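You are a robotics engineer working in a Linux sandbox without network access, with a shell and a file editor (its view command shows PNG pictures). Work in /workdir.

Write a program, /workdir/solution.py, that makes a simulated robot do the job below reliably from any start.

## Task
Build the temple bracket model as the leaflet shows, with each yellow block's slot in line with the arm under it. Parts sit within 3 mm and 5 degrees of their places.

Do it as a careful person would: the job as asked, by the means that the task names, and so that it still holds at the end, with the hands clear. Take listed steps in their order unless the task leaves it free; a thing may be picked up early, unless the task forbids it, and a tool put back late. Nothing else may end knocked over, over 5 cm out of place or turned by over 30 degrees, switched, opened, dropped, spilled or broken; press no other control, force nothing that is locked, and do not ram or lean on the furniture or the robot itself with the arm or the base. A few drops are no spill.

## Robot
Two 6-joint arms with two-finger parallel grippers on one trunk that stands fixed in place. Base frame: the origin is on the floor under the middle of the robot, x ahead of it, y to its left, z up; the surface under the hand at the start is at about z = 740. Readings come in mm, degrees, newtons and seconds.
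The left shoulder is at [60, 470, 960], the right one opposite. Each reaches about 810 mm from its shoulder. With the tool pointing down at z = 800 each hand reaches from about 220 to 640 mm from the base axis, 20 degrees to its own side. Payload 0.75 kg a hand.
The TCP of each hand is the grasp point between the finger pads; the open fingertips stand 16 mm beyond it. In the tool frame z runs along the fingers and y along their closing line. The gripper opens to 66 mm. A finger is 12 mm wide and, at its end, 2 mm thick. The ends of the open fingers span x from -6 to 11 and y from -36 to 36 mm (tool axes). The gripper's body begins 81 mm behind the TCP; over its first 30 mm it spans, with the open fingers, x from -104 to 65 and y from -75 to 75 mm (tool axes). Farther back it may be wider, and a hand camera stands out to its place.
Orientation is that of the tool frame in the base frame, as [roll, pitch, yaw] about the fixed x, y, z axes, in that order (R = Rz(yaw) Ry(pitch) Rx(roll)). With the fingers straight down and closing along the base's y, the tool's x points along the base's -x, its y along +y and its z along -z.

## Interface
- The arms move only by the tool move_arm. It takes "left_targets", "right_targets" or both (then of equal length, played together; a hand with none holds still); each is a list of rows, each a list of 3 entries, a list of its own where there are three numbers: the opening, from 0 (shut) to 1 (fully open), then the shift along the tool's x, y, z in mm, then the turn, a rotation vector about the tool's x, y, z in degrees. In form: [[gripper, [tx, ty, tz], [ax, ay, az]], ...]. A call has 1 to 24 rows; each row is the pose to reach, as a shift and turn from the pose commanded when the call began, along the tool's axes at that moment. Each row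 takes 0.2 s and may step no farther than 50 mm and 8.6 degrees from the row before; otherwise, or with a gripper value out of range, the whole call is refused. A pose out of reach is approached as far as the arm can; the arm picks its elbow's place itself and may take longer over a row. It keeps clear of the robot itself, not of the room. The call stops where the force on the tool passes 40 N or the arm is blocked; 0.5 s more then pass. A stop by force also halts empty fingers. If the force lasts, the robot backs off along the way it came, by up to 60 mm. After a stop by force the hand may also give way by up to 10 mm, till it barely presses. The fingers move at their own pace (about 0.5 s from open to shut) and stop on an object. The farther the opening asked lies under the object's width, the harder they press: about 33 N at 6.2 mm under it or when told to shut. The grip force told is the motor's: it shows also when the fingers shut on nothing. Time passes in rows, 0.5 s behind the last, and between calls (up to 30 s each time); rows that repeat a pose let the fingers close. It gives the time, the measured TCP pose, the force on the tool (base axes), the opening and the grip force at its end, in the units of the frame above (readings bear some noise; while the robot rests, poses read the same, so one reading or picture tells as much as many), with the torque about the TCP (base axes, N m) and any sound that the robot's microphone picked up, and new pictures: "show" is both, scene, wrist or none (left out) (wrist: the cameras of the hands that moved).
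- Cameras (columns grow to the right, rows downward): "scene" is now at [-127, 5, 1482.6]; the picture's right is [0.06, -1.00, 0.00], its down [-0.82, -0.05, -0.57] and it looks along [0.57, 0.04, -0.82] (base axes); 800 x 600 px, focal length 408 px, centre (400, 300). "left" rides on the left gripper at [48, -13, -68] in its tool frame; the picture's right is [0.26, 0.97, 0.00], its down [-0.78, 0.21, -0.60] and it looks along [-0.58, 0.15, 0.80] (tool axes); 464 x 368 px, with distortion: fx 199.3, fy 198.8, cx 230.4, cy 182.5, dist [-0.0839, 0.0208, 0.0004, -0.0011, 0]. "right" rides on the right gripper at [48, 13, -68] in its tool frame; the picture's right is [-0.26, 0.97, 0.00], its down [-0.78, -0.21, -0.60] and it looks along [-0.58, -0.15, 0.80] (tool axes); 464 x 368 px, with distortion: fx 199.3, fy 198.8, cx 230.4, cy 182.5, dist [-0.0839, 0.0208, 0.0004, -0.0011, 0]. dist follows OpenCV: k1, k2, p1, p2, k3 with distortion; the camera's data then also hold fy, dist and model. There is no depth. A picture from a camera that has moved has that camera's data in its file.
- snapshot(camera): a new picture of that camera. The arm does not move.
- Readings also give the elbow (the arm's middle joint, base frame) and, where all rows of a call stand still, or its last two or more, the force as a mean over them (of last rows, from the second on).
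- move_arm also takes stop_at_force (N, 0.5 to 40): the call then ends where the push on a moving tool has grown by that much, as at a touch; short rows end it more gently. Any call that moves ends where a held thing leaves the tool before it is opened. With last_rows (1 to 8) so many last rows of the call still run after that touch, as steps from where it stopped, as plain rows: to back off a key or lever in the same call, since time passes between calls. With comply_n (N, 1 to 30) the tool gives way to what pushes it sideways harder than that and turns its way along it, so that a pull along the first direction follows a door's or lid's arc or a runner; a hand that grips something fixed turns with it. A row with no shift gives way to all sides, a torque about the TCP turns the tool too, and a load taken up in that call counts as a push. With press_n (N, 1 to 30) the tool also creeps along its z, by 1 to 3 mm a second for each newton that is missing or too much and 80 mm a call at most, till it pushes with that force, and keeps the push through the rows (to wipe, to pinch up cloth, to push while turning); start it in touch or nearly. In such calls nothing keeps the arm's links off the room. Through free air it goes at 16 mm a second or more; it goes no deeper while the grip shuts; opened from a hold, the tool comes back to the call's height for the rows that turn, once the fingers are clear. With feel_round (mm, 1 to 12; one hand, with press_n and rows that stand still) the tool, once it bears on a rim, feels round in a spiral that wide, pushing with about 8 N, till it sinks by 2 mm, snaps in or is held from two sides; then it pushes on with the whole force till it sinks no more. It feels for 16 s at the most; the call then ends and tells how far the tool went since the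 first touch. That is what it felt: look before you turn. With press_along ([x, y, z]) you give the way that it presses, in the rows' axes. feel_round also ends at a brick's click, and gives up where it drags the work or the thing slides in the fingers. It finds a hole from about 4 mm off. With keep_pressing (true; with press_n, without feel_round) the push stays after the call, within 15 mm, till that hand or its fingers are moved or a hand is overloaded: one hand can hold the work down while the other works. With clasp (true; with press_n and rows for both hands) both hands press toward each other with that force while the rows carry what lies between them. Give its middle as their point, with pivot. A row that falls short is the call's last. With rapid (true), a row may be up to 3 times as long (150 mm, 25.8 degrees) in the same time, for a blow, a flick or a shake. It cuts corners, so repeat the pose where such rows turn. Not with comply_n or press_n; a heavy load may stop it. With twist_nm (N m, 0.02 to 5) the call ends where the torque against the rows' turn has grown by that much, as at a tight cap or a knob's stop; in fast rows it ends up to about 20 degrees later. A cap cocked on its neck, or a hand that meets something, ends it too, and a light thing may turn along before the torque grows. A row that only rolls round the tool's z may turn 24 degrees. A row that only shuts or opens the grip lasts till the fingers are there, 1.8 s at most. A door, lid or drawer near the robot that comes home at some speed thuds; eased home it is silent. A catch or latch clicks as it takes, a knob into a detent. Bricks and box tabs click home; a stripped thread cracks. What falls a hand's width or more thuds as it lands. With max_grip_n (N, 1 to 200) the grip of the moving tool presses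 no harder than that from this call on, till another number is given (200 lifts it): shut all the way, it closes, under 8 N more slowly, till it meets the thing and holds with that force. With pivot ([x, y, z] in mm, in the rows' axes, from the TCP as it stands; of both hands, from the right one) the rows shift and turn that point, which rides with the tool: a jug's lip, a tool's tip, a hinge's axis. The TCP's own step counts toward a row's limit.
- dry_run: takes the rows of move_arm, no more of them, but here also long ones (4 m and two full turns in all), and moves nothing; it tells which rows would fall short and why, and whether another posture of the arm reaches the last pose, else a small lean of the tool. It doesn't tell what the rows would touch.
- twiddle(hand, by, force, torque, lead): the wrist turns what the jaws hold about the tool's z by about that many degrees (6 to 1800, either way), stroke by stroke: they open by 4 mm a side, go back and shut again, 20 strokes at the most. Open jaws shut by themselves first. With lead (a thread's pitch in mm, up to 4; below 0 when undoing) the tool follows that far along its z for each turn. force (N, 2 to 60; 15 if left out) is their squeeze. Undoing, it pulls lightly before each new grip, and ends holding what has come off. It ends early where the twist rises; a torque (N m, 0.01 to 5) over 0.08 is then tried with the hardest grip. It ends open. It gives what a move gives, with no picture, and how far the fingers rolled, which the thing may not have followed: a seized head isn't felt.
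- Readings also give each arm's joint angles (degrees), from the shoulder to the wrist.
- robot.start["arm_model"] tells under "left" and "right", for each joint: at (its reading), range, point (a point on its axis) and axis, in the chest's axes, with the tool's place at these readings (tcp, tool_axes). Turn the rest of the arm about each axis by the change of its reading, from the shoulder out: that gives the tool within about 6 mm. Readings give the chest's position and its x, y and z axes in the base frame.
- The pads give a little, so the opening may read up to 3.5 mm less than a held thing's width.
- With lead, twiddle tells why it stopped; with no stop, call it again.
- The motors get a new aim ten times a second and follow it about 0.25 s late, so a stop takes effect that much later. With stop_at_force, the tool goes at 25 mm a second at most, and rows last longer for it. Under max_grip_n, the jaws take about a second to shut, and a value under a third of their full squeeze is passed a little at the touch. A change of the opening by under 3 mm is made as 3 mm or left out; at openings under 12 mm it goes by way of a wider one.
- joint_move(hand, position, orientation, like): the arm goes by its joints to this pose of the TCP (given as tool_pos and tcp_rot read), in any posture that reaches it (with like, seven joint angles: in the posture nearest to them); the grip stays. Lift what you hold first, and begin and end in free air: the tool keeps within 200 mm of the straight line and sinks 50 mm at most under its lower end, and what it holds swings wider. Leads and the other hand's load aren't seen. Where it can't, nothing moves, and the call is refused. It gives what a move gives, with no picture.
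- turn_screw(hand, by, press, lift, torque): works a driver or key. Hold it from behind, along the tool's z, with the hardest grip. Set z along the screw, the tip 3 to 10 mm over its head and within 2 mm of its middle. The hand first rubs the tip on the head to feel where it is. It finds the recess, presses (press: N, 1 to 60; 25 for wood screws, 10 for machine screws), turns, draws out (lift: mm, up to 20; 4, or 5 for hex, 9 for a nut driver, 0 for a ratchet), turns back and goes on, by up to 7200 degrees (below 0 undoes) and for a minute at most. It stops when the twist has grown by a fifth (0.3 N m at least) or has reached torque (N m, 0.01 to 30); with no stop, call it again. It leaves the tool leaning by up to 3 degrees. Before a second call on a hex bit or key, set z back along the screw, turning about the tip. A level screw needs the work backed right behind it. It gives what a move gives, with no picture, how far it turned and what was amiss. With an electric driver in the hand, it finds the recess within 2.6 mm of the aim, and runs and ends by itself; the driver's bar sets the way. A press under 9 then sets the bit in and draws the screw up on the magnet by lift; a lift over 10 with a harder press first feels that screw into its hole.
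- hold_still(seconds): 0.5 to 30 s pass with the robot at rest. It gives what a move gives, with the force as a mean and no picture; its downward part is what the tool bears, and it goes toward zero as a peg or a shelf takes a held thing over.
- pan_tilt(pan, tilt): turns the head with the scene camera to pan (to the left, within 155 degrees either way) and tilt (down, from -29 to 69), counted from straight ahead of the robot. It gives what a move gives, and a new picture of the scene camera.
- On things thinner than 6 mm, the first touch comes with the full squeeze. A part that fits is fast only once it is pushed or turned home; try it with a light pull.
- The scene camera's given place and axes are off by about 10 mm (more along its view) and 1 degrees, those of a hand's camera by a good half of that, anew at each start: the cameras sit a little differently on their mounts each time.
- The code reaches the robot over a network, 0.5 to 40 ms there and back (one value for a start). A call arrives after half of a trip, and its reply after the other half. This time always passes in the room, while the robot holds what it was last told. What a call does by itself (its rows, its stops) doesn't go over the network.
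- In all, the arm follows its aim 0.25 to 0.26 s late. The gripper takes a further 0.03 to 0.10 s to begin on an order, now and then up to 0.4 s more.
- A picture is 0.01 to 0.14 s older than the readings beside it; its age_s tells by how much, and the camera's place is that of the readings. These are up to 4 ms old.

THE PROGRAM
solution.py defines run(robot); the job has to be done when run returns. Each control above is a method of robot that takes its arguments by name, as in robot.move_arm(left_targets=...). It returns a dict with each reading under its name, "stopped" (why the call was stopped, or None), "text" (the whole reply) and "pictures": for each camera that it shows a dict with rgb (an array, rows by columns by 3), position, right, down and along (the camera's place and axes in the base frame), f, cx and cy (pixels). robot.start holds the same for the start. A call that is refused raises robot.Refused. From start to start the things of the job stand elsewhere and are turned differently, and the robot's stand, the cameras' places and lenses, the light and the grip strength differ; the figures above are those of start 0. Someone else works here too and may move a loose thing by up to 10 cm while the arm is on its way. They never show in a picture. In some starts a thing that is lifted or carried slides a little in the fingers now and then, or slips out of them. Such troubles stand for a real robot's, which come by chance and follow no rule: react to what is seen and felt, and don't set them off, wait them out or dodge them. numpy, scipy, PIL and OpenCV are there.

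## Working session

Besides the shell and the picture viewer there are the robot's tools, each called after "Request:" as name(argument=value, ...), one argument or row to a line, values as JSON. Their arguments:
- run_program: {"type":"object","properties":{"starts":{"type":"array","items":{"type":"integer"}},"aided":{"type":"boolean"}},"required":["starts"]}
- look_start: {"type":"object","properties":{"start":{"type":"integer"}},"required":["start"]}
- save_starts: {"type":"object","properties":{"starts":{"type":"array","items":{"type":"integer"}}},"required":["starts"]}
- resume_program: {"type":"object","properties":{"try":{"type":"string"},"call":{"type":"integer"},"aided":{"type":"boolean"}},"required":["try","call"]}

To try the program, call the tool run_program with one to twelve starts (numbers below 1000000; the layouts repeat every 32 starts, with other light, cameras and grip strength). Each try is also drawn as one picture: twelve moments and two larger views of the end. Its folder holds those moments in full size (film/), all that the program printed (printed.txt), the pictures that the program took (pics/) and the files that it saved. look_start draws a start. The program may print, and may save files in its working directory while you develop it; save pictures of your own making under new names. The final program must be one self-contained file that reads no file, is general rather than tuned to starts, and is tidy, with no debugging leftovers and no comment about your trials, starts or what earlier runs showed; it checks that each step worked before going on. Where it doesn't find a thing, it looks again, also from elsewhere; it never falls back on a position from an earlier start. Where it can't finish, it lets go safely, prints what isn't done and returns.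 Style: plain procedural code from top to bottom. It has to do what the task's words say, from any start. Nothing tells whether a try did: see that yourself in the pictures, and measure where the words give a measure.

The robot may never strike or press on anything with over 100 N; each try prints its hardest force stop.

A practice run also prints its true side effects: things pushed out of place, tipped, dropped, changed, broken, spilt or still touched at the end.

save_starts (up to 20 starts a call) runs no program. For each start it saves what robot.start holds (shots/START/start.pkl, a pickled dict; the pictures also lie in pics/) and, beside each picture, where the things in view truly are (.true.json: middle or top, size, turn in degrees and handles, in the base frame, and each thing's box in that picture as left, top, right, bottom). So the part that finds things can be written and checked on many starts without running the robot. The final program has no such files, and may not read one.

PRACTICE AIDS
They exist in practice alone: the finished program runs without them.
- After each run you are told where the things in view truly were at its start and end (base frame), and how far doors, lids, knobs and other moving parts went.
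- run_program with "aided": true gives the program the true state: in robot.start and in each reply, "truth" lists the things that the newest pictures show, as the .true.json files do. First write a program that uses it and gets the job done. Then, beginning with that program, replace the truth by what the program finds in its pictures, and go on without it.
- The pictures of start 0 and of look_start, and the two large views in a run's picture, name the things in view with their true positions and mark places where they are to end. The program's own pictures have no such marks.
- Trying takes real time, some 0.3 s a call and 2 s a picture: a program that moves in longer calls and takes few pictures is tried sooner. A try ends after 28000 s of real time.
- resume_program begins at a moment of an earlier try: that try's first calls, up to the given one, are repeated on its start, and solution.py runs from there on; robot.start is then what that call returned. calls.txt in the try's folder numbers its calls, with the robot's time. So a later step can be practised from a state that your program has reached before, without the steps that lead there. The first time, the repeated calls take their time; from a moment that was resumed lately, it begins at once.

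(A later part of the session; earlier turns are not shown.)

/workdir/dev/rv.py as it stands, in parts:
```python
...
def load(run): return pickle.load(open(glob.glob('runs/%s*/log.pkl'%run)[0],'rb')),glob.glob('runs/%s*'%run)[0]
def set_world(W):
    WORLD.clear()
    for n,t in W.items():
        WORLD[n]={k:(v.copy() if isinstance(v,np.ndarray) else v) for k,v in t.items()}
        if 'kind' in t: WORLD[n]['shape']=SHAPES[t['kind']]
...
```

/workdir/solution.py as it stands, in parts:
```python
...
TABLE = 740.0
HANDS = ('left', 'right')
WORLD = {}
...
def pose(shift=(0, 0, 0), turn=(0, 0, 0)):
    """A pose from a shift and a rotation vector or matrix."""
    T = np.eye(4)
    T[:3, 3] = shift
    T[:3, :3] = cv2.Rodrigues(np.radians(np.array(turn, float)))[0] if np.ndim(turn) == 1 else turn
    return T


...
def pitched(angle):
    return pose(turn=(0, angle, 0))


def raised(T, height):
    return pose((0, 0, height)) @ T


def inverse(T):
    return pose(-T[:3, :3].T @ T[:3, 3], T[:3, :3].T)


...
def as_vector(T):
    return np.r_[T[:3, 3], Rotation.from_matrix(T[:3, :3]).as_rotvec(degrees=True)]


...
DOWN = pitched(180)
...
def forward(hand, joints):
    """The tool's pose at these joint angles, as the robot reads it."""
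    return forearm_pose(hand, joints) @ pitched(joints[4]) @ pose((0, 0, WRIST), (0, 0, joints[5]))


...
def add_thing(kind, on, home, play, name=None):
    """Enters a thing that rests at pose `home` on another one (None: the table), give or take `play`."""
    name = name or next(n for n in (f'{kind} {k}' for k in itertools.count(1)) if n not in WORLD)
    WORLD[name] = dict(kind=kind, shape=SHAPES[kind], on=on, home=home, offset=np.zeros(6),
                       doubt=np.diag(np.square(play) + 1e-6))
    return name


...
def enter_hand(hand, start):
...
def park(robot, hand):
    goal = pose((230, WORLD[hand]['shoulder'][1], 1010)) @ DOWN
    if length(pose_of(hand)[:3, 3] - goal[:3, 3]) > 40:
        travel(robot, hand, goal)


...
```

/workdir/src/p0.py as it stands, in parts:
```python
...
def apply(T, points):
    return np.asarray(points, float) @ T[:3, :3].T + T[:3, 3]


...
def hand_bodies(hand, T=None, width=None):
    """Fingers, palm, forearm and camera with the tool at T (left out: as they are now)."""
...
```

```bash
cd /workdir && awk -F'[][ ]' '$2>=222 && $2<=256' runs/016_start1/trace.txt | cut -c1-150 | head -36; python3 dev/rv.py 016 225 235 245 196 103 135
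```

```text
[222 299] travel ('right', '[408.5 -94.7 806.5]', '[  33.2   56.2   63.5   37.1   64.9 -103.5]')
[225 306]   look ('r', '[-0.2 -1.   0.1  0.2 -0.   0.3]') 0.2s base:88/0.52 holder:131/0.69 k5:73/0.93
[226 307]     glide [  6.   26.9 -29.9] err [ -3.7 -27.2   4.3   1.6  -0.4  -6.4]
[227 308]     nudge [ 3.7 27.2 -4.3] err [ -6.  -25.   -3.3   2.1  -1.4  -7.6] 
[228 309]     nudge [ 6.  25.   3.3] err [ -6.6 -25.   -5.9   2.5  -1.8  -7.7] 
[229 310]     nudge [ 6.6 25.   5.9] err [ -8.8 -24.3  -7.8   2.7  -1.8  -7.9] 
[230 310]     nudge [ 8.8 24.3  7.8] err [ -9.9 -22.4  -8.    2.6  -1.9  -7.7] 
[231 311]     nudge [ 9.9 22.4  8. ] err [-11.8 -21.9  -8.1   2.5  -1.9  -7.4] 
[232 312]     nudge [11.8 21.9  8.1] err [-12.9 -22.1  -8.6   2.2  -1.9  -7. ] 
[233 313]     nudge [12.9 22.1  8.6] err [-14.8 -20.2  -8.6   2.1  -1.8  -6.8] 
[234 314]     nudge [14.8 20.2  8.6] err [-15.7 -19.6  -8.5   1.7  -1.9  -6.4] 
[235 314]   look ('r', '[ 0.6 -0.1 -0.7 -0.3  0.1 -0. ]') 0.3s base:55/0.46 k5:73/0.64
[236 315]     glide [15.3 19.9 -9.8] err [-12.7 -15.5   4.7   0.5   0.5  -4.5]
[237 316]     nudge [12.7 15.5 -4.7] err [-10.5 -14.3   3.8   1.2  -1.   -4.2] 
[238 316]     nudge [10.5 14.3 -3.8] err [ -9.7 -14.2   3.2   1.5  -1.5  -5.1] 
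[239 317]     nudge [ 9.7 14.2 -3.2] err [ -8.8 -14.2   2.3   1.9  -2.4  -4.2] 
[240 318]     nudge [ 8.8 14.2 -2.3] err [ -8.7 -13.8   2.2   1.9  -2.2  -4.7] 
[241 319]     nudge [ 8.7 13.8 -2.2] err [ -8.8 -13.2   2.4   1.8  -1.8  -5.5] 
[242 319]     nudge [ 8.8 13.2 -2.4] err [ -8.9 -13.1   2.4   1.8  -1.8  -5.5] 
[243 320]     nudge [ 8.9 13.1 -2.4] err [ -8.3 -14.6   2.    3.2  -1.   -4.4] 
[244 321]     nudge [ 8.3 14.6 -2. ] err [ -8.1 -13.5   1.8   2.1  -1.3  -4.7] 
[245 321]   look ('r', '[ 0.6 -0.1  0.9  0.2  0.  -0.4]') 0.2s base:52/0.49 k5:75/0.06
[246 322]     glide [ 7.9 13.5 -1.7] err [ -7.4 -12.6   3.   -0.3   0.5  -3.7]
[247 323]     nudge [ 7.4 12.6 -3. ] err [ -6.9 -12.6   2.2   0.8  -1.9  -0.4] 
[248 324]     nudge [ 6.9 12.6 -2.2] err [ -7.1 -11.3   2.4   0.4  -1.1  -2.4] 
[249 324]     nudge [ 7.1 11.3 -2.4] err [ -6.6 -11.8   2.2   2.7   0.8  -3.1] 
[250 325]     nudge [ 6.6 11.8 -2.2] err [ -7.  -10.8   2.6   1.2  -0.2  -3. ] 
[251 326]     nudge [ 7.  10.8 -2.6] err [ -7.2 -10.2   2.7   0.3  -0.6  -2.7] 
[252 327]     nudge [ 7.2 10.2 -2.7] err [ -6.4 -11.5   2.    3.    0.2  -1.3] 
[253 327]     nudge [ 6.4 11.5 -2. ] err [ -7.  -10.    2.5   1.3  -0.5  -2.1] 
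[254 328]     nudge [ 7.  10.  -2.5] err [-7.1 -9.5  2.9  0.5 -0.5 -2.1] 
[255 330] SETBACK in pick the fingers did not close on the block 5
[255 330] SETBACK in build_step the fingers did not close on the block 5
[255 330] recover 
[256 330] STOPPED clock: 330.5|left_tool_pos: [249.0, 463.5, 1009.0]|left_tcp_rot: [-177.6, 0.7, -179.1]|left_ft_force: [-0.1, -0.9, 1.3]|left_ft_torq
[256 330] SETBACK in recover the right arm was stopped (stopped in row 3 (right hand): the held thing left the tool; the commanded pose is now the mea
```

View /workdir/pics/a.png

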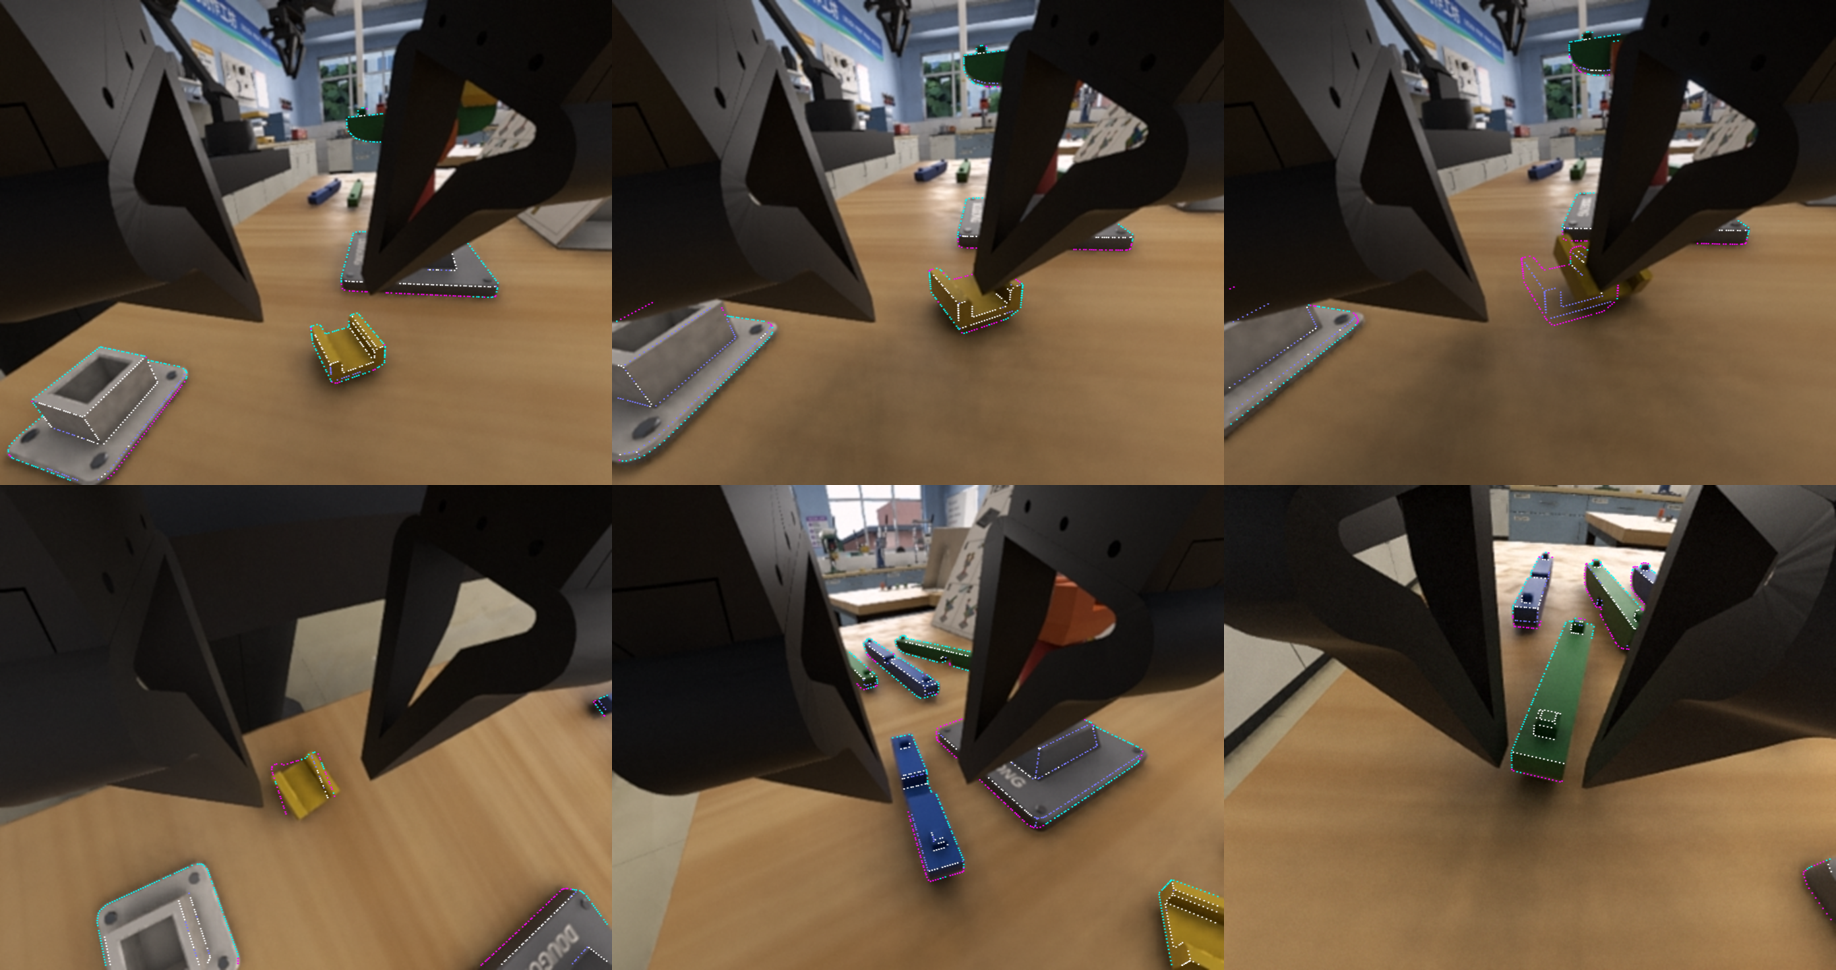

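```bash
cd /workdir && cat > dev/w6.py <<'E'
from rv import *
np.set_printoptions(precision=1)
L,d=load(sys.argv[1]); a,b=int(sys.argv[2]),int(sys.argv[3]); call=0
for l in L:
    if l[0]=='truth': call=l[1]
    if l[0]=='move' and a<=call<=b: print(call,l[1][0],'want',l[3],'got-want',l[4]-l[3],'cmd-want',l[5]-l[3],l[6])
E
python3 dev/w6.py 016 220 232; python3 dev/w6.py 016 173 186;  awk -F'[][ ]' '$2>=172 && $2<=196' runs/016_start1/trace.txt | cut -c1-110 | head -22; sed -n '222,228p' runs/016_start1/calls.txt | cut -c1-250
```

```text
222 l want [  0.7 -21.5 118.4  -2.4  82.5  -0.4] got-want [-0.2  0.2 -0.2  0.1 -0.1  0.4] cmd-want [ 0.1 -0.6 -0.3 -0.   0.2  0.4] 24
224 r want [  33.2   56.2   63.5   37.1   64.9 -103.5] got-want [-2.7 -5.9 11.2  4.  -6.4 -3.6] cmd-want [ 1.8  0.8 -2.1  0.  -0.1 -2.2] 27
226 r want [  33.1   58.8   63.9   37.9   62.2 -105. ] got-want [-2.6 -5.6 10.9  4.3 -6.7 -2.4] cmd-want [ 2.   0.9 -2.2 -0.6 -0.   0.2] 5
227 r want [  33.1   57.    67.9   40.2   57.9 -107.2] got-want [-2.2 -3.7  8.8  3.8 -5.5 -1.3] cmd-want [ 2.2  1.1 -2.4 -0.8  0.1  0.3] 1
228 r want [  33.1   56.5   69.    40.8   56.7 -107.9] got-want [-2.1 -3.2  8.4  4.  -5.2 -1.6] cmd-want [ 2.4  1.3 -2.6 -1.   0.3  0.5] 1
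229 r want [  33.    56.3   69.4   41.2   56.2 -108.4] got-want [-1.9 -3.1  8.6  4.2 -5.4 -1.5] cmd-want [ 2.5  1.5 -2.8 -1.2  0.5  0.7] 1
230 r want [  33.    56.2   69.7   41.4   55.9 -108.7] got-want [-1.6 -2.9  8.2  3.9 -5.2 -1.2] cmd-want [ 2.7  1.7 -3.  -1.4  0.7  0.9] 1
231 r want [  33.    56.2   69.7   41.3   55.9 -108.6] got-want [-1.4 -3.   8.3  3.8 -5.1 -1.2] cmd-want [ 2.9  1.9 -3.1 -1.5  0.9  1.1] 1
232 r want [  33.    56.2   69.7   41.3   55.9 -108.6] got-want [-1.2 -3.   8.3  3.3 -4.9 -1. ] cmd-want [ 3.1  2.  -3.3 -1.7  1.   1.2] 1
178 r want [ 68.8  45.3  84.  -16.9  48.2 -95.2] got-want [-1.5 -1.1  2.1  0.9 -1.6  5.4] cmd-want [-0.3 -0.4 -0.2  0.  -0.1  0.3] 52
180 r want [ 68.5  48.1  84.6 -17.4  44.7 -94.1] got-want [-1.2 -0.9  1.5  0.8 -1.1  5.1] cmd-want [ 0.2 -0.2 -1.6 -0.1  0.1 -0.4] 3
181 r want [ 68.7  47.8  85.2 -18.4  44.  -92.4] got-want [-1.1 -0.6  0.5  0.7 -0.2  3.7] cmd-want [ 0.4 -0.  -1.7 -0.3  0.3 -0.5] 1
182 r want [ 68.8  47.6  85.7 -18.9  43.4 -92. ] got-want [-1.  -0.4  0.1  0.4  0.   3.6] cmd-want [ 0.6  0.1 -1.1 -0.5  0.3 -0.7] 1
183 r want [ 68.6  47.6  85.8 -18.4  43.2 -92.3] got-want [-0.9 -0.4  0.   0.1  0.1  3.7] cmd-want [ 0.7  0.2 -1.1 -0.2  0.2 -0.9] 1
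184 r want [ 68.6  47.5  85.8 -18.3  43.1 -92.5] got-want [-0.9 -0.3 -0.  -0.   0.2  4. ] cmd-want [ 0.9  0.4 -1.1 -0.2  0.2 -1.1] 1
185 r want [ 68.6  47.5  85.8 -18.3  43.1 -92.5] got-want [-0.9 -0.3  0.  -0.   0.2  3.9] cmd-want [ 1.1  0.4 -1.1 -0.2  0.1 -1.3] 1
186 r want [ 68.6  47.5  85.8 -18.3  43.1 -92.5] got-want [-0.9 -0.3  0.   0.   0.2  3.9] cmd-want [ 1.3  0.5 -1.1 -0.2  0.1 -1.4] 1
[172 223]   look ('r', '[ 1.2  0.1  0.1  0.1  0.  -0.1]') 0.3s holder:33/0.46 k1:42/0.73 k8:37/0.56 k12:50/1.0
[172 223] set_down 
[172 223] travel ('right', '[245. -48. 791.]', '[ 68.8  45.3  84.  -16.9  48.2 -95.2]')
[179 244]   look ('r', '[-0.2 -0.4 -0.1 -0.2 -0.  -0.3]') 0.2s k12:55/0.98
[180 246]     glide [ -4.9   9.2 -22.9] err [ 4.4 -6.9  0.7  2.1  0.7 -6.4]
[181 246]     nudge [-4.1  6.8 -0.6] err [ 5.8 -5.   2.   1.9 -0.1 -5.7] 
[182 247]     nudge [-5.8  5.  -2. ] err [ 6.4 -3.8  2.6  2.1 -0.6 -5.3] 
[183 248]     nudge [-6.4  3.8 -2.6] err [ 6.4 -3.6  2.6  2.2 -0.5 -5.2] 
[184 249]     nudge [-6.4  3.6 -2.6] err [ 6.4 -3.6  2.6  2.2 -0.5 -5.3] 
[185 249]     nudge [-6.4  3.6 -2.6] err [ 6.4 -3.6  2.5  2.2 -0.5 -5.3] 
[186 250]     nudge [-6.4  3.6 -2.5] err [ 6.4 -3.6  2.5  2.2 -0.5 -5.3] 
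[187 251]     nudge [-6.4  3.6 -2.5] err [ 6.4 -3.6  2.5  2.2 -0.5 -5.3] 
[188 252]     nudge [-6.4  3.6 -2.5] err [ 6.4 -3.6  2.5  2.2 -0.5 -5.3] 
[189 252]     nudge [-6.4  3.6 -8.5] err [ 6.4 -3.6  8.5  2.2 -0.5 -5.3] contact
[190 253]     nudge [-6.4  3.6 -9.5] err [ 6.4 -3.6  9.5  2.2 -0.5 -5.3] contact
[191 254]     nudge [ -6.4   3.6 -10.5] err [ 6.4 -3.6 10.5  2.2 -0.5 -5.3] contact
[192 255]     nudge [ -6.4   3.6 -11.5] err [ 6.4 -3.6 11.5  2.2 -0.5 -5.3] contact
[193 255]     nudge [ -6.4   3.6 -12.5] err [ 6.4 -3.6 12.5  2.2 -0.5 -5.3] contact
[193 255] release 
[195 258]     glide [ 0.  0. 38.] err [ 7.2 -7.5 16.6  2.  -0.5 -6. ]
[196 258]   look ('r', '[ 0.3 -0.9  0.3 -0.   0.1  0. ]') 0.2s base:63/0.29 mB1:14/0.64 k12:33/0.30
[196 258]  plan block 12 [256.9 -51.6  -5.3] cost 0.2 left tcp [-2.5  0.  22. ] z [ 0.5  0.  -0.9] relay None 
222 299.2 s move_arm
223 302.9 s move_arm
224 305.7 s move_arm
225 305.7 s snapshot
226 307.4 s move_arm
227 308.2 s move_arm
228 308.9 s move_arm
```

```bash
cd /workdir && cat > dev/e6.py <<'E'

def run(robot):
    np.set_printoptions(precision=1,suppress=True)
    WORLD.clear()
    for hand in HANDS: enter_hand(hand, robot.start)
    add_thing('table', None, pose((0, 0, TABLE)), np.zeros(6), 'table')
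    out=[]
    park(robot,'left'); park(robot,'right')
    hand='right'; C=WORLD[hand]['command']
    def row(T):
        s=as_vector(inverse(C)@T); return [1,s[:3].tolist(),s[3:].tolist()]
    T=forward(hand,np.array([68.5,48.1,84.6,-17.4,44.7,-94.1]))
    r=robot.dry_run(right_targets=[row(raised(T,100)),row(T)])
    out.append(str({k:v for k,v in r.items() if k!='pictures'}))
    for y in (-48,-300):
      for heading,tilt in ((0,0),(180,0),(90,0),(0,30),(180,15),(90,30)):
        rows=[pose((x,y,762),(0,0,heading))@pitched(-tilt)@DOWN for x in (340,320,300,280,260,240,220)]
        r=robot.dry_run(right_targets=[row(raised(rows[0],80))]+[row(T) for T in rows])
        out.append('%s %s %s: %s'%(y,heading,tilt,r['text']))
    open('trace.txt','w').write('\n'.join(out))
E
cat src/p*.py dev/e6.py > solution.py
```

```text
(no output)
```

Request:
run_program(
  starts=[1],
  aided=true,
)

```text
start 1: the program ran to its end; ended at 11 s after 19 calls; force stops 0; side effects: none; picture: runs/017_start1/film.png
truly, at the start (base frame, mm): red column middle [320.0, -145.0, 789.0], turned -90.0 degrees; capital block middle [324.0, -268.0, 754.0], turned -88.0 degrees; short blue arm middle [370.0, 28.0, 753.0], turned -104.0 degrees; short green arm middle [350.0, 160.0, 753.0], turned -104.0 degrees; bearing block middle [496.0, -96.0, 749.0], turned -87.0 degrees; bearing block middle [428.0, -94.0, 749.0], turned -58.0 degrees; bearing block middle [401.0, -202.0, 749.0], turned -68.0 degrees; bearing block middle [381.0, -361.0, 749.0], turned -93.0 degrees; middle blue arm middle [341.0, 315.0, 753.0], turned -97.0 degrees; middle green arm middle [401.0, 292.0, 753.0], turned -90.0 degrees; bearing block middle [603.0, -118.0, 749.0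], turned -94.0 degrees; bearing block middle [478.0, -188.0, 749.0], turned -115.0 degrees; bearing block middle [417.0, -300.0, 749.0], turned -67.0 degrees; bearing block middle [467.0, -315.0, 749.0], turned -89.0 degrees; long blue arm middle [450.0, 260.0, 753.0], turned -91.0 degrees; long green arm middle [530.0, 238.0, 753.0], turned -75.0 degrees
truly, at the end (base frame, mm): red column middle [320.0, -145.0, 789.0], turned -90.0 degrees; capital block middle [324.0, -268.0, 754.0], turned -88.0 degrees; short blue arm middle [370.0, 28.0, 753.0], turned -104.0 degrees; short green arm middle [350.0, 160.0, 753.0], turned -104.0 degrees; bearing block middle [496.0, -96.0, 749.0], turned -87.0 degrees; bearing block middle [428.0, -94.0, 749.0], turned -58.0 degrees; bearing block middle [401.0, -202.0, 749.0], turned -68.0 degrees; bearing block middle [381.0, -361.0, 749.0], turned -93.0 degrees; middle blue arm middle [341.0, 315.0, 753.0], turned -97.0 degrees; middle green arm middle [401.0, 292.0, 753.0], turned -90.0 degrees; bearing block middle [603.0, -118.0, 749.0], turned -94.0 degrees; bearing block middle [478.0, -188.0, 749.0], turned -115.0 degrees; bearing block middle [417.0, -300.0, 749.0], turned -67.0 degrees; bearing block middle [467.0, -315.0, 749.0], turned -89.0 degrees; long blue arm middle [450.0, 260.0, 753.0], turned -91.0 degrees; long green arm middle [530.0, 238.0, 753.0], turned -75.0 degrees
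```

```bash
cd /workdir && cut -c1-700 runs/017_start1/trace.txt | head -60
```

```text
{'stopped': None, 'text': 'every row is in reach', 'every row is in reach': '', 'truth': [{'name': 'red column', 'centre': [320.0, -145.0, 789.0], 'size': [34.0, 36.0, 88.0], 'yaw': -90.0, 'tilt': 0, 'foot_top_z': [745.0, 833.0]}, {'name': 'capital block', 'centre': [324.0, -268.0, 754.0], 'size': [48.0, 48.0, 29.0], 'yaw': -88.0, 'tilt': 0, 'foot_top_z': [740.0, 769.0]}, {'name': 'short blue arm', 'centre': [370.0, 28.0, 753.0], 'size': [104.0, 16.0, 26.0], 'yaw': -104.0, 'tilt': 0, 'foot_top_z': [740.0, 766.0]}, {'name': 'short green arm', 'centre': [350.0, 160.0, 753.0], 'size': [104.0, 16.0, 26.0], 'yaw': -104.0, 'tilt': 0, 'foot_top_z': [740.0, 766.0]}, {'name': 'bearing block', 'centre
-48 0 0: right hand would fall short: row 8 (row 8: the arm would meet the robot's body; short by 14.0 mm and 0.0 degrees; no clear posture reaches the last pose from here; it does with the tool turned by [-11.0, 11.0, 0.0] degrees about the base axes)
-48 180 0: right hand would fall short: row 1, 2, 3, 4, 5, 6, 7, 8 (row 1: joint 6 at its end (1 is at the shoulder); short by 142.0 mm and 54.0 degrees; another posture of the arm reaches the last pose)
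-48 90 0: right hand would fall short: row 7, 8 (row 7: the arm would meet the robot's body; short by 11.0 mm and 0.0 degrees; no clear posture reaches the last pose from here; it does with the tool turned by [0.0, 30.0, 0.0] degrees about the base axes)
-48 0 30: right hand would fall short: row 6, 7, 8 (row 6: the arm would meet the robot's body; short by 15.0 mm and 0.0 degrees; no clear posture reaches the last pose from here)
-48 180 15: right hand would fall short: row 1, 2, 3, 4, 5, 6, 7, 8 (row 1: joint 6 at its end (1 is at the shoulder); short by 131.0 mm and 50.0 degrees; another posture of the arm reaches the last pose)
-48 90 30: right hand would fall short: row 7, 8 (row 7: the arm would meet the robot's body; short by 13.0 mm and 0.0 degrees; no clear posture reaches the last pose from here; it does with the tool turned by [0.0, 26.0, 15.0] degrees about the base axes)
-300 0 0: right hand would fall short: row 8 (row 8: the arm would meet the robot's body; short by 16.0 mm and 0.0 degrees; no clear posture reaches the last pose from here; it does with the tool turned by [-11.0, 11.0, 0.0] degrees about the base axes)
-300 180 0: right hand would fall short: row 1, 2, 3, 4, 5, 6, 7, 8 (row 1: joint 6 at its end (1 is at the shoulder); short by 47.0 mm and 32.0 degrees; another posture of the arm reaches the last pose)
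-300 90 0: right hand would fall short: row 7, 8 (row 7: the arm would meet the robot's body; short by 11.0 mm and 0.0 degrees; no clear posture reaches the last pose from here; it does with the tool turned by [0.0, 30.0, 0.0] degrees about the base axes)
-300 0 30: right hand would fall short: row 6, 7, 8 (row 6: the arm would meet the robot's body; short by 16.0 mm and 0.0 degrees; no clear posture reaches the last pose from here)
-300 180 15: right hand would fall short: row 1, 2, 3, 4, 5, 6, 7, 8 (row 1: joint 6 at its end (1 is at the shoulder); short by 43.0 mm and 29.0 degrees; another posture of the arm reaches the last pose)
-300 90 30: right hand would fall short: row 7, 8 (row 7: the arm would meet the robot's body; short by 13.0 mm and 0.0 degrees; no clear posture reaches the last pose from here; it does with the tool turned by [0.0, 26.0, 15.0] degrees about the base axes)
```

```bash
cd /workdir && cat > dev/e6.py <<'E'

def run(robot):
    import pickle,re
    np.set_printoptions(precision=1,suppress=True)
    WORLD.clear()
    for hand in HANDS: enter_hand(hand, robot.start)
    add_thing('table', None, pose((0, 0, TABLE)), np.zeros(6), 'table')
    out=[]
    park(robot,'left'); park(robot,'right')
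    hand='right'; C=WORLD[hand]['command']
    def row(T):
        s=as_vector(inverse(C)@T); return [1,s[:3].tolist(),s[3:].tolist()]
    for y in (-48,-300):
     for z in (762,800,840,880,920):
      for heading,tilt in ((0,0),(90,0),(0,30),(0,50),(60,30),(150,0)):
        rows=[pose((x,y,z),(0,0,heading))@pitched(-tilt)@DOWN for x in range(380,59,-20)]
        r=robot.dry_run(right_targets=[row(raised(rows[0],60))]+[row(T) for T in rows])
        m=re.search(r'\(row (\d+): ([^;]*); short by ([\d.]+)',r['text'])
        out.append((y,z,heading,tilt,None if not m else (380-20*(int(m[1])-2)+float(m[3]),m[2])))
    pickle.dump(out,open('log.pkl','wb'))
E
cat src/p*.py dev/e6.py > solution.py
```

```text
(no output)
```

Request:
run_program(
  starts=[1],
)

```text
start 1: the program ran to its end; ended at 13 s after 66 calls; force stops 0; side effects: none; picture: runs/018_start1/film.png
truly, at the start (base frame, mm): red column middle [320.0, -145.0, 789.0], turned -90.0 degrees; capital block middle [324.0, -268.0, 754.0], turned -88.0 degrees; short blue arm middle [370.0, 28.0, 753.0], turned -104.0 degrees; short green arm middle [350.0, 160.0, 753.0], turned -104.0 degrees; bearing block middle [496.0, -96.0, 749.0], turned -87.0 degrees; bearing block middle [428.0, -94.0, 749.0], turned -58.0 degrees; bearing block middle [401.0, -202.0, 749.0], turned -68.0 degrees; bearing block middle [381.0, -361.0, 749.0], turned -93.0 degrees; middle blue arm middle [341.0, 315.0, 753.0], turned -97.0 degrees; middle green arm middle [401.0, 292.0, 753.0], turned -90.0 degrees; bearing block middle [603.0, -118.0, 749.0], turned -94.0 degrees; bearing block middle [478.0, -188.0, 749.0], turned -115.0 degrees; bearing block middle [417.0, -300.0, 749.0],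 turned -67.0 degrees; bearing block middle [467.0, -315.0, 749.0], turned -89.0 degrees; long blue arm middle [450.0, 260.0, 753.0], turned -91.0 degrees; long green arm middle [530.0, 238.0, 753.0], turned -75.0 degrees
truly, at the end (base frame, mm): red column middle [320.0, -145.0, 789.0], turned -90.0 degrees; capital block middle [324.0, -268.0, 754.0], turned -88.0 degrees; short blue arm middle [370.0, 28.0, 753.0], turned -104.0 degrees; short green arm middle [350.0, 160.0, 753.0], turned -104.0 degrees; bearing block middle [496.0, -96.0, 749.0], turned -87.0 degrees; bearing block middle [428.0, -94.0, 749.0], turned -58.0 degrees; bearing block middle [401.0, -202.0, 749.0], turned -68.0 degrees; bearing block middle [381.0, -361.0, 749.0], turned -93.0 degrees; middle blue arm middle [341.0, 315.0, 753.0], turned -97.0 degrees; middle green arm middle [401.0, 292.0, 753.0], turned -90.0 degrees; bearing block middle [603.0, -118.0, 749.0], turned -94.0 degrees; bearing block middle [478.0, -188.0, 749.0], turned -115.0 degrees; bearing block middle [417.0, -300.0, 749.0], turned -67.0 degrees; bearing block middle [467.0, -315.0, 749.0], turned -89.0 degrees; long blue arm middle [450.0, 260.0, 753.0], turned -91.0 degrees; long green arm middle [530.0, 238.0, 753.0], turned -75.0 degrees
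```

```bash
cd /workdir && cat > dev/w7.py <<'E'
from rv import *
L,d=load('016'); set_world(L[-1][2])
for h in HANDS: WORLD[h]['error']*=0
out=pickle.load(open('runs/018_start1/log.pkl','rb'))
for y,z,heading,tilt,r in out:
    if r is None or 'body' not in r[1]: print(y,z,heading,tilt,r); continue
    T=pose((r[0],y,z),(0,0,heading))@pitched(-tilt)@DOWN
    P=np.vstack([apply(U,s['skin']) for s,U in hand_bodies('right',T,66)])
    print(y,z,heading,tilt,r[0],'min x below z:',[int(P[P[:,2]<zz,0].min()) if (P[:,2]<zz).any() else None for zz in (800,830,860,890,920,950)])
E
python3 dev/w7.py
```

```text
-48 762 0 0 235.0 min x below z: [216, 175, 157, 157, 157, 157]
-48 762 90 0 252.0 min x below z: [192, 189, 172, 172, 172, 172]
-48 762 0 30 276.0 min x below z: [164, 164, 164, 163, 146, 130]
-48 762 0 50 325.0 min x below z: [207, 192, 154, 126, 121, 116]
-48 762 60 30 272.0 min x below z: [194, 163, 153, 153, 153, 153]
-48 762 150 0 231.0 min x below z: [181, 173, 119, 119, 119, 119]
-48 800 0 0 198.0 min x below z: [187, 181, 178, 120, 120, 120]
-48 800 90 0 235.0 min x below z: [193, 179, 173, 155, 155, 155]
-48 800 0 30 265.0 min x below z: [251, 176, 153, 153, 153, 140]
-48 800 0 50 283.0 min x below z: [165, 165, 156, 123, 86, 82]
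-48 800 60 30 256.0 min x below z: [210, 183, 149, 140, 137, 137]
-48 800 150 0 225.0 min x below z: [197, 180, 170, 113, 113, 113]
-48 840 0 0 190.0 min x below z: [None, 181, 175, 170, 120, 112]
-48 840 90 0 218.0 min x below z: [None, 180, 167, 156, 138, 138]
-48 840 0 30 189.0 min x below z: [None, 184, 157, 77, 77, 77]
-48 840 0 50 193.0 min x below z: [None, 190, 75, 75, 45, 10]
-48 840 60 30 220.0 min x below z: [None, 184, 155, 115, 108, 101]
-48 840 150 0 204.0 min x below z: [None, 181, 165, 151, 92, 92]
-48 880 0 0 None
-48 880 90 0 None
-48 880 0 30 None
-48 880 0 50 None
-48 880 60 30 None
-48 880 150 0 None
-48 920 0 0 None
-48 920 90 0 None
-48 920 0 30 None
-48 920 0 50 None
-48 920 60 30 None
-48 920 150 0 None
-300 762 0 0 234.0 min x below z: [215, 174, 156, 156, 156, 156]
-300 762 90 0 252.0 min x below z: [192, 189, 172, 172, 172, 172]
-300 762 0 30 276.0 min x below z: [164, 164, 164, 163, 146, 130]
-300 762 0 50 (351.0, 'joint 6 at its end (1 is at the shoulder)')
-300 762 60 30 272.0 min x below z: [194, 163, 153, 153, 153, 153]
-300 762 150 0 231.0 min x below z: [181, 173, 119, 119, 119, 119]
-300 800 0 0 197.0 min x below z: [186, 180, 177, 119, 119, 119]
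-300 800 90 0 235.0 min x below z: [193, 179, 173, 155, 155, 155]
-300 800 0 30 266.0 min x below z: [252, 177, 154, 154, 154, 141]
-300 800 0 50 284.0 min x below z: [166, 166, 157, 124, 90, 85]
-300 800 60 30 253.0 min x below z: [207, 180, 146, 137, 134, 134]
-300 800 150 0 225.0 min x below z: [197, 180, 170, 113, 113, 113]
-300 840 0 0 189.0 min x below z: [None, 180, 174, 169, 119, 111]
-300 840 90 0 218.0 min x below z: [None, 180, 167, 156, 138, 138]
-300 840 0 30 188.0 min x below z: [None, 183, 156, 76, 76, 76]
-300 840 0 50 192.0 min x below z: [None, 189, 74, 74, 44, 9]
-300 840 60 30 219.0 min x below z: [None, 183, 154, 114, 107, 100]
-300 840 150 0 204.0 min x below z: [None, 181, 165, 151, 92, 92]
-300 880 0 0 None
-300 880 90 0 None
-300 880 0 30 None
-300 880 0 50 None
-300 880 60 30 None
-300 880 150 0 None
-300 920 0 0 None
-300 920 90 0 None
-300 920 0 30 None
-300 920 0 50 None
-300 920 60 30 None
-300 920 150 0 None
```

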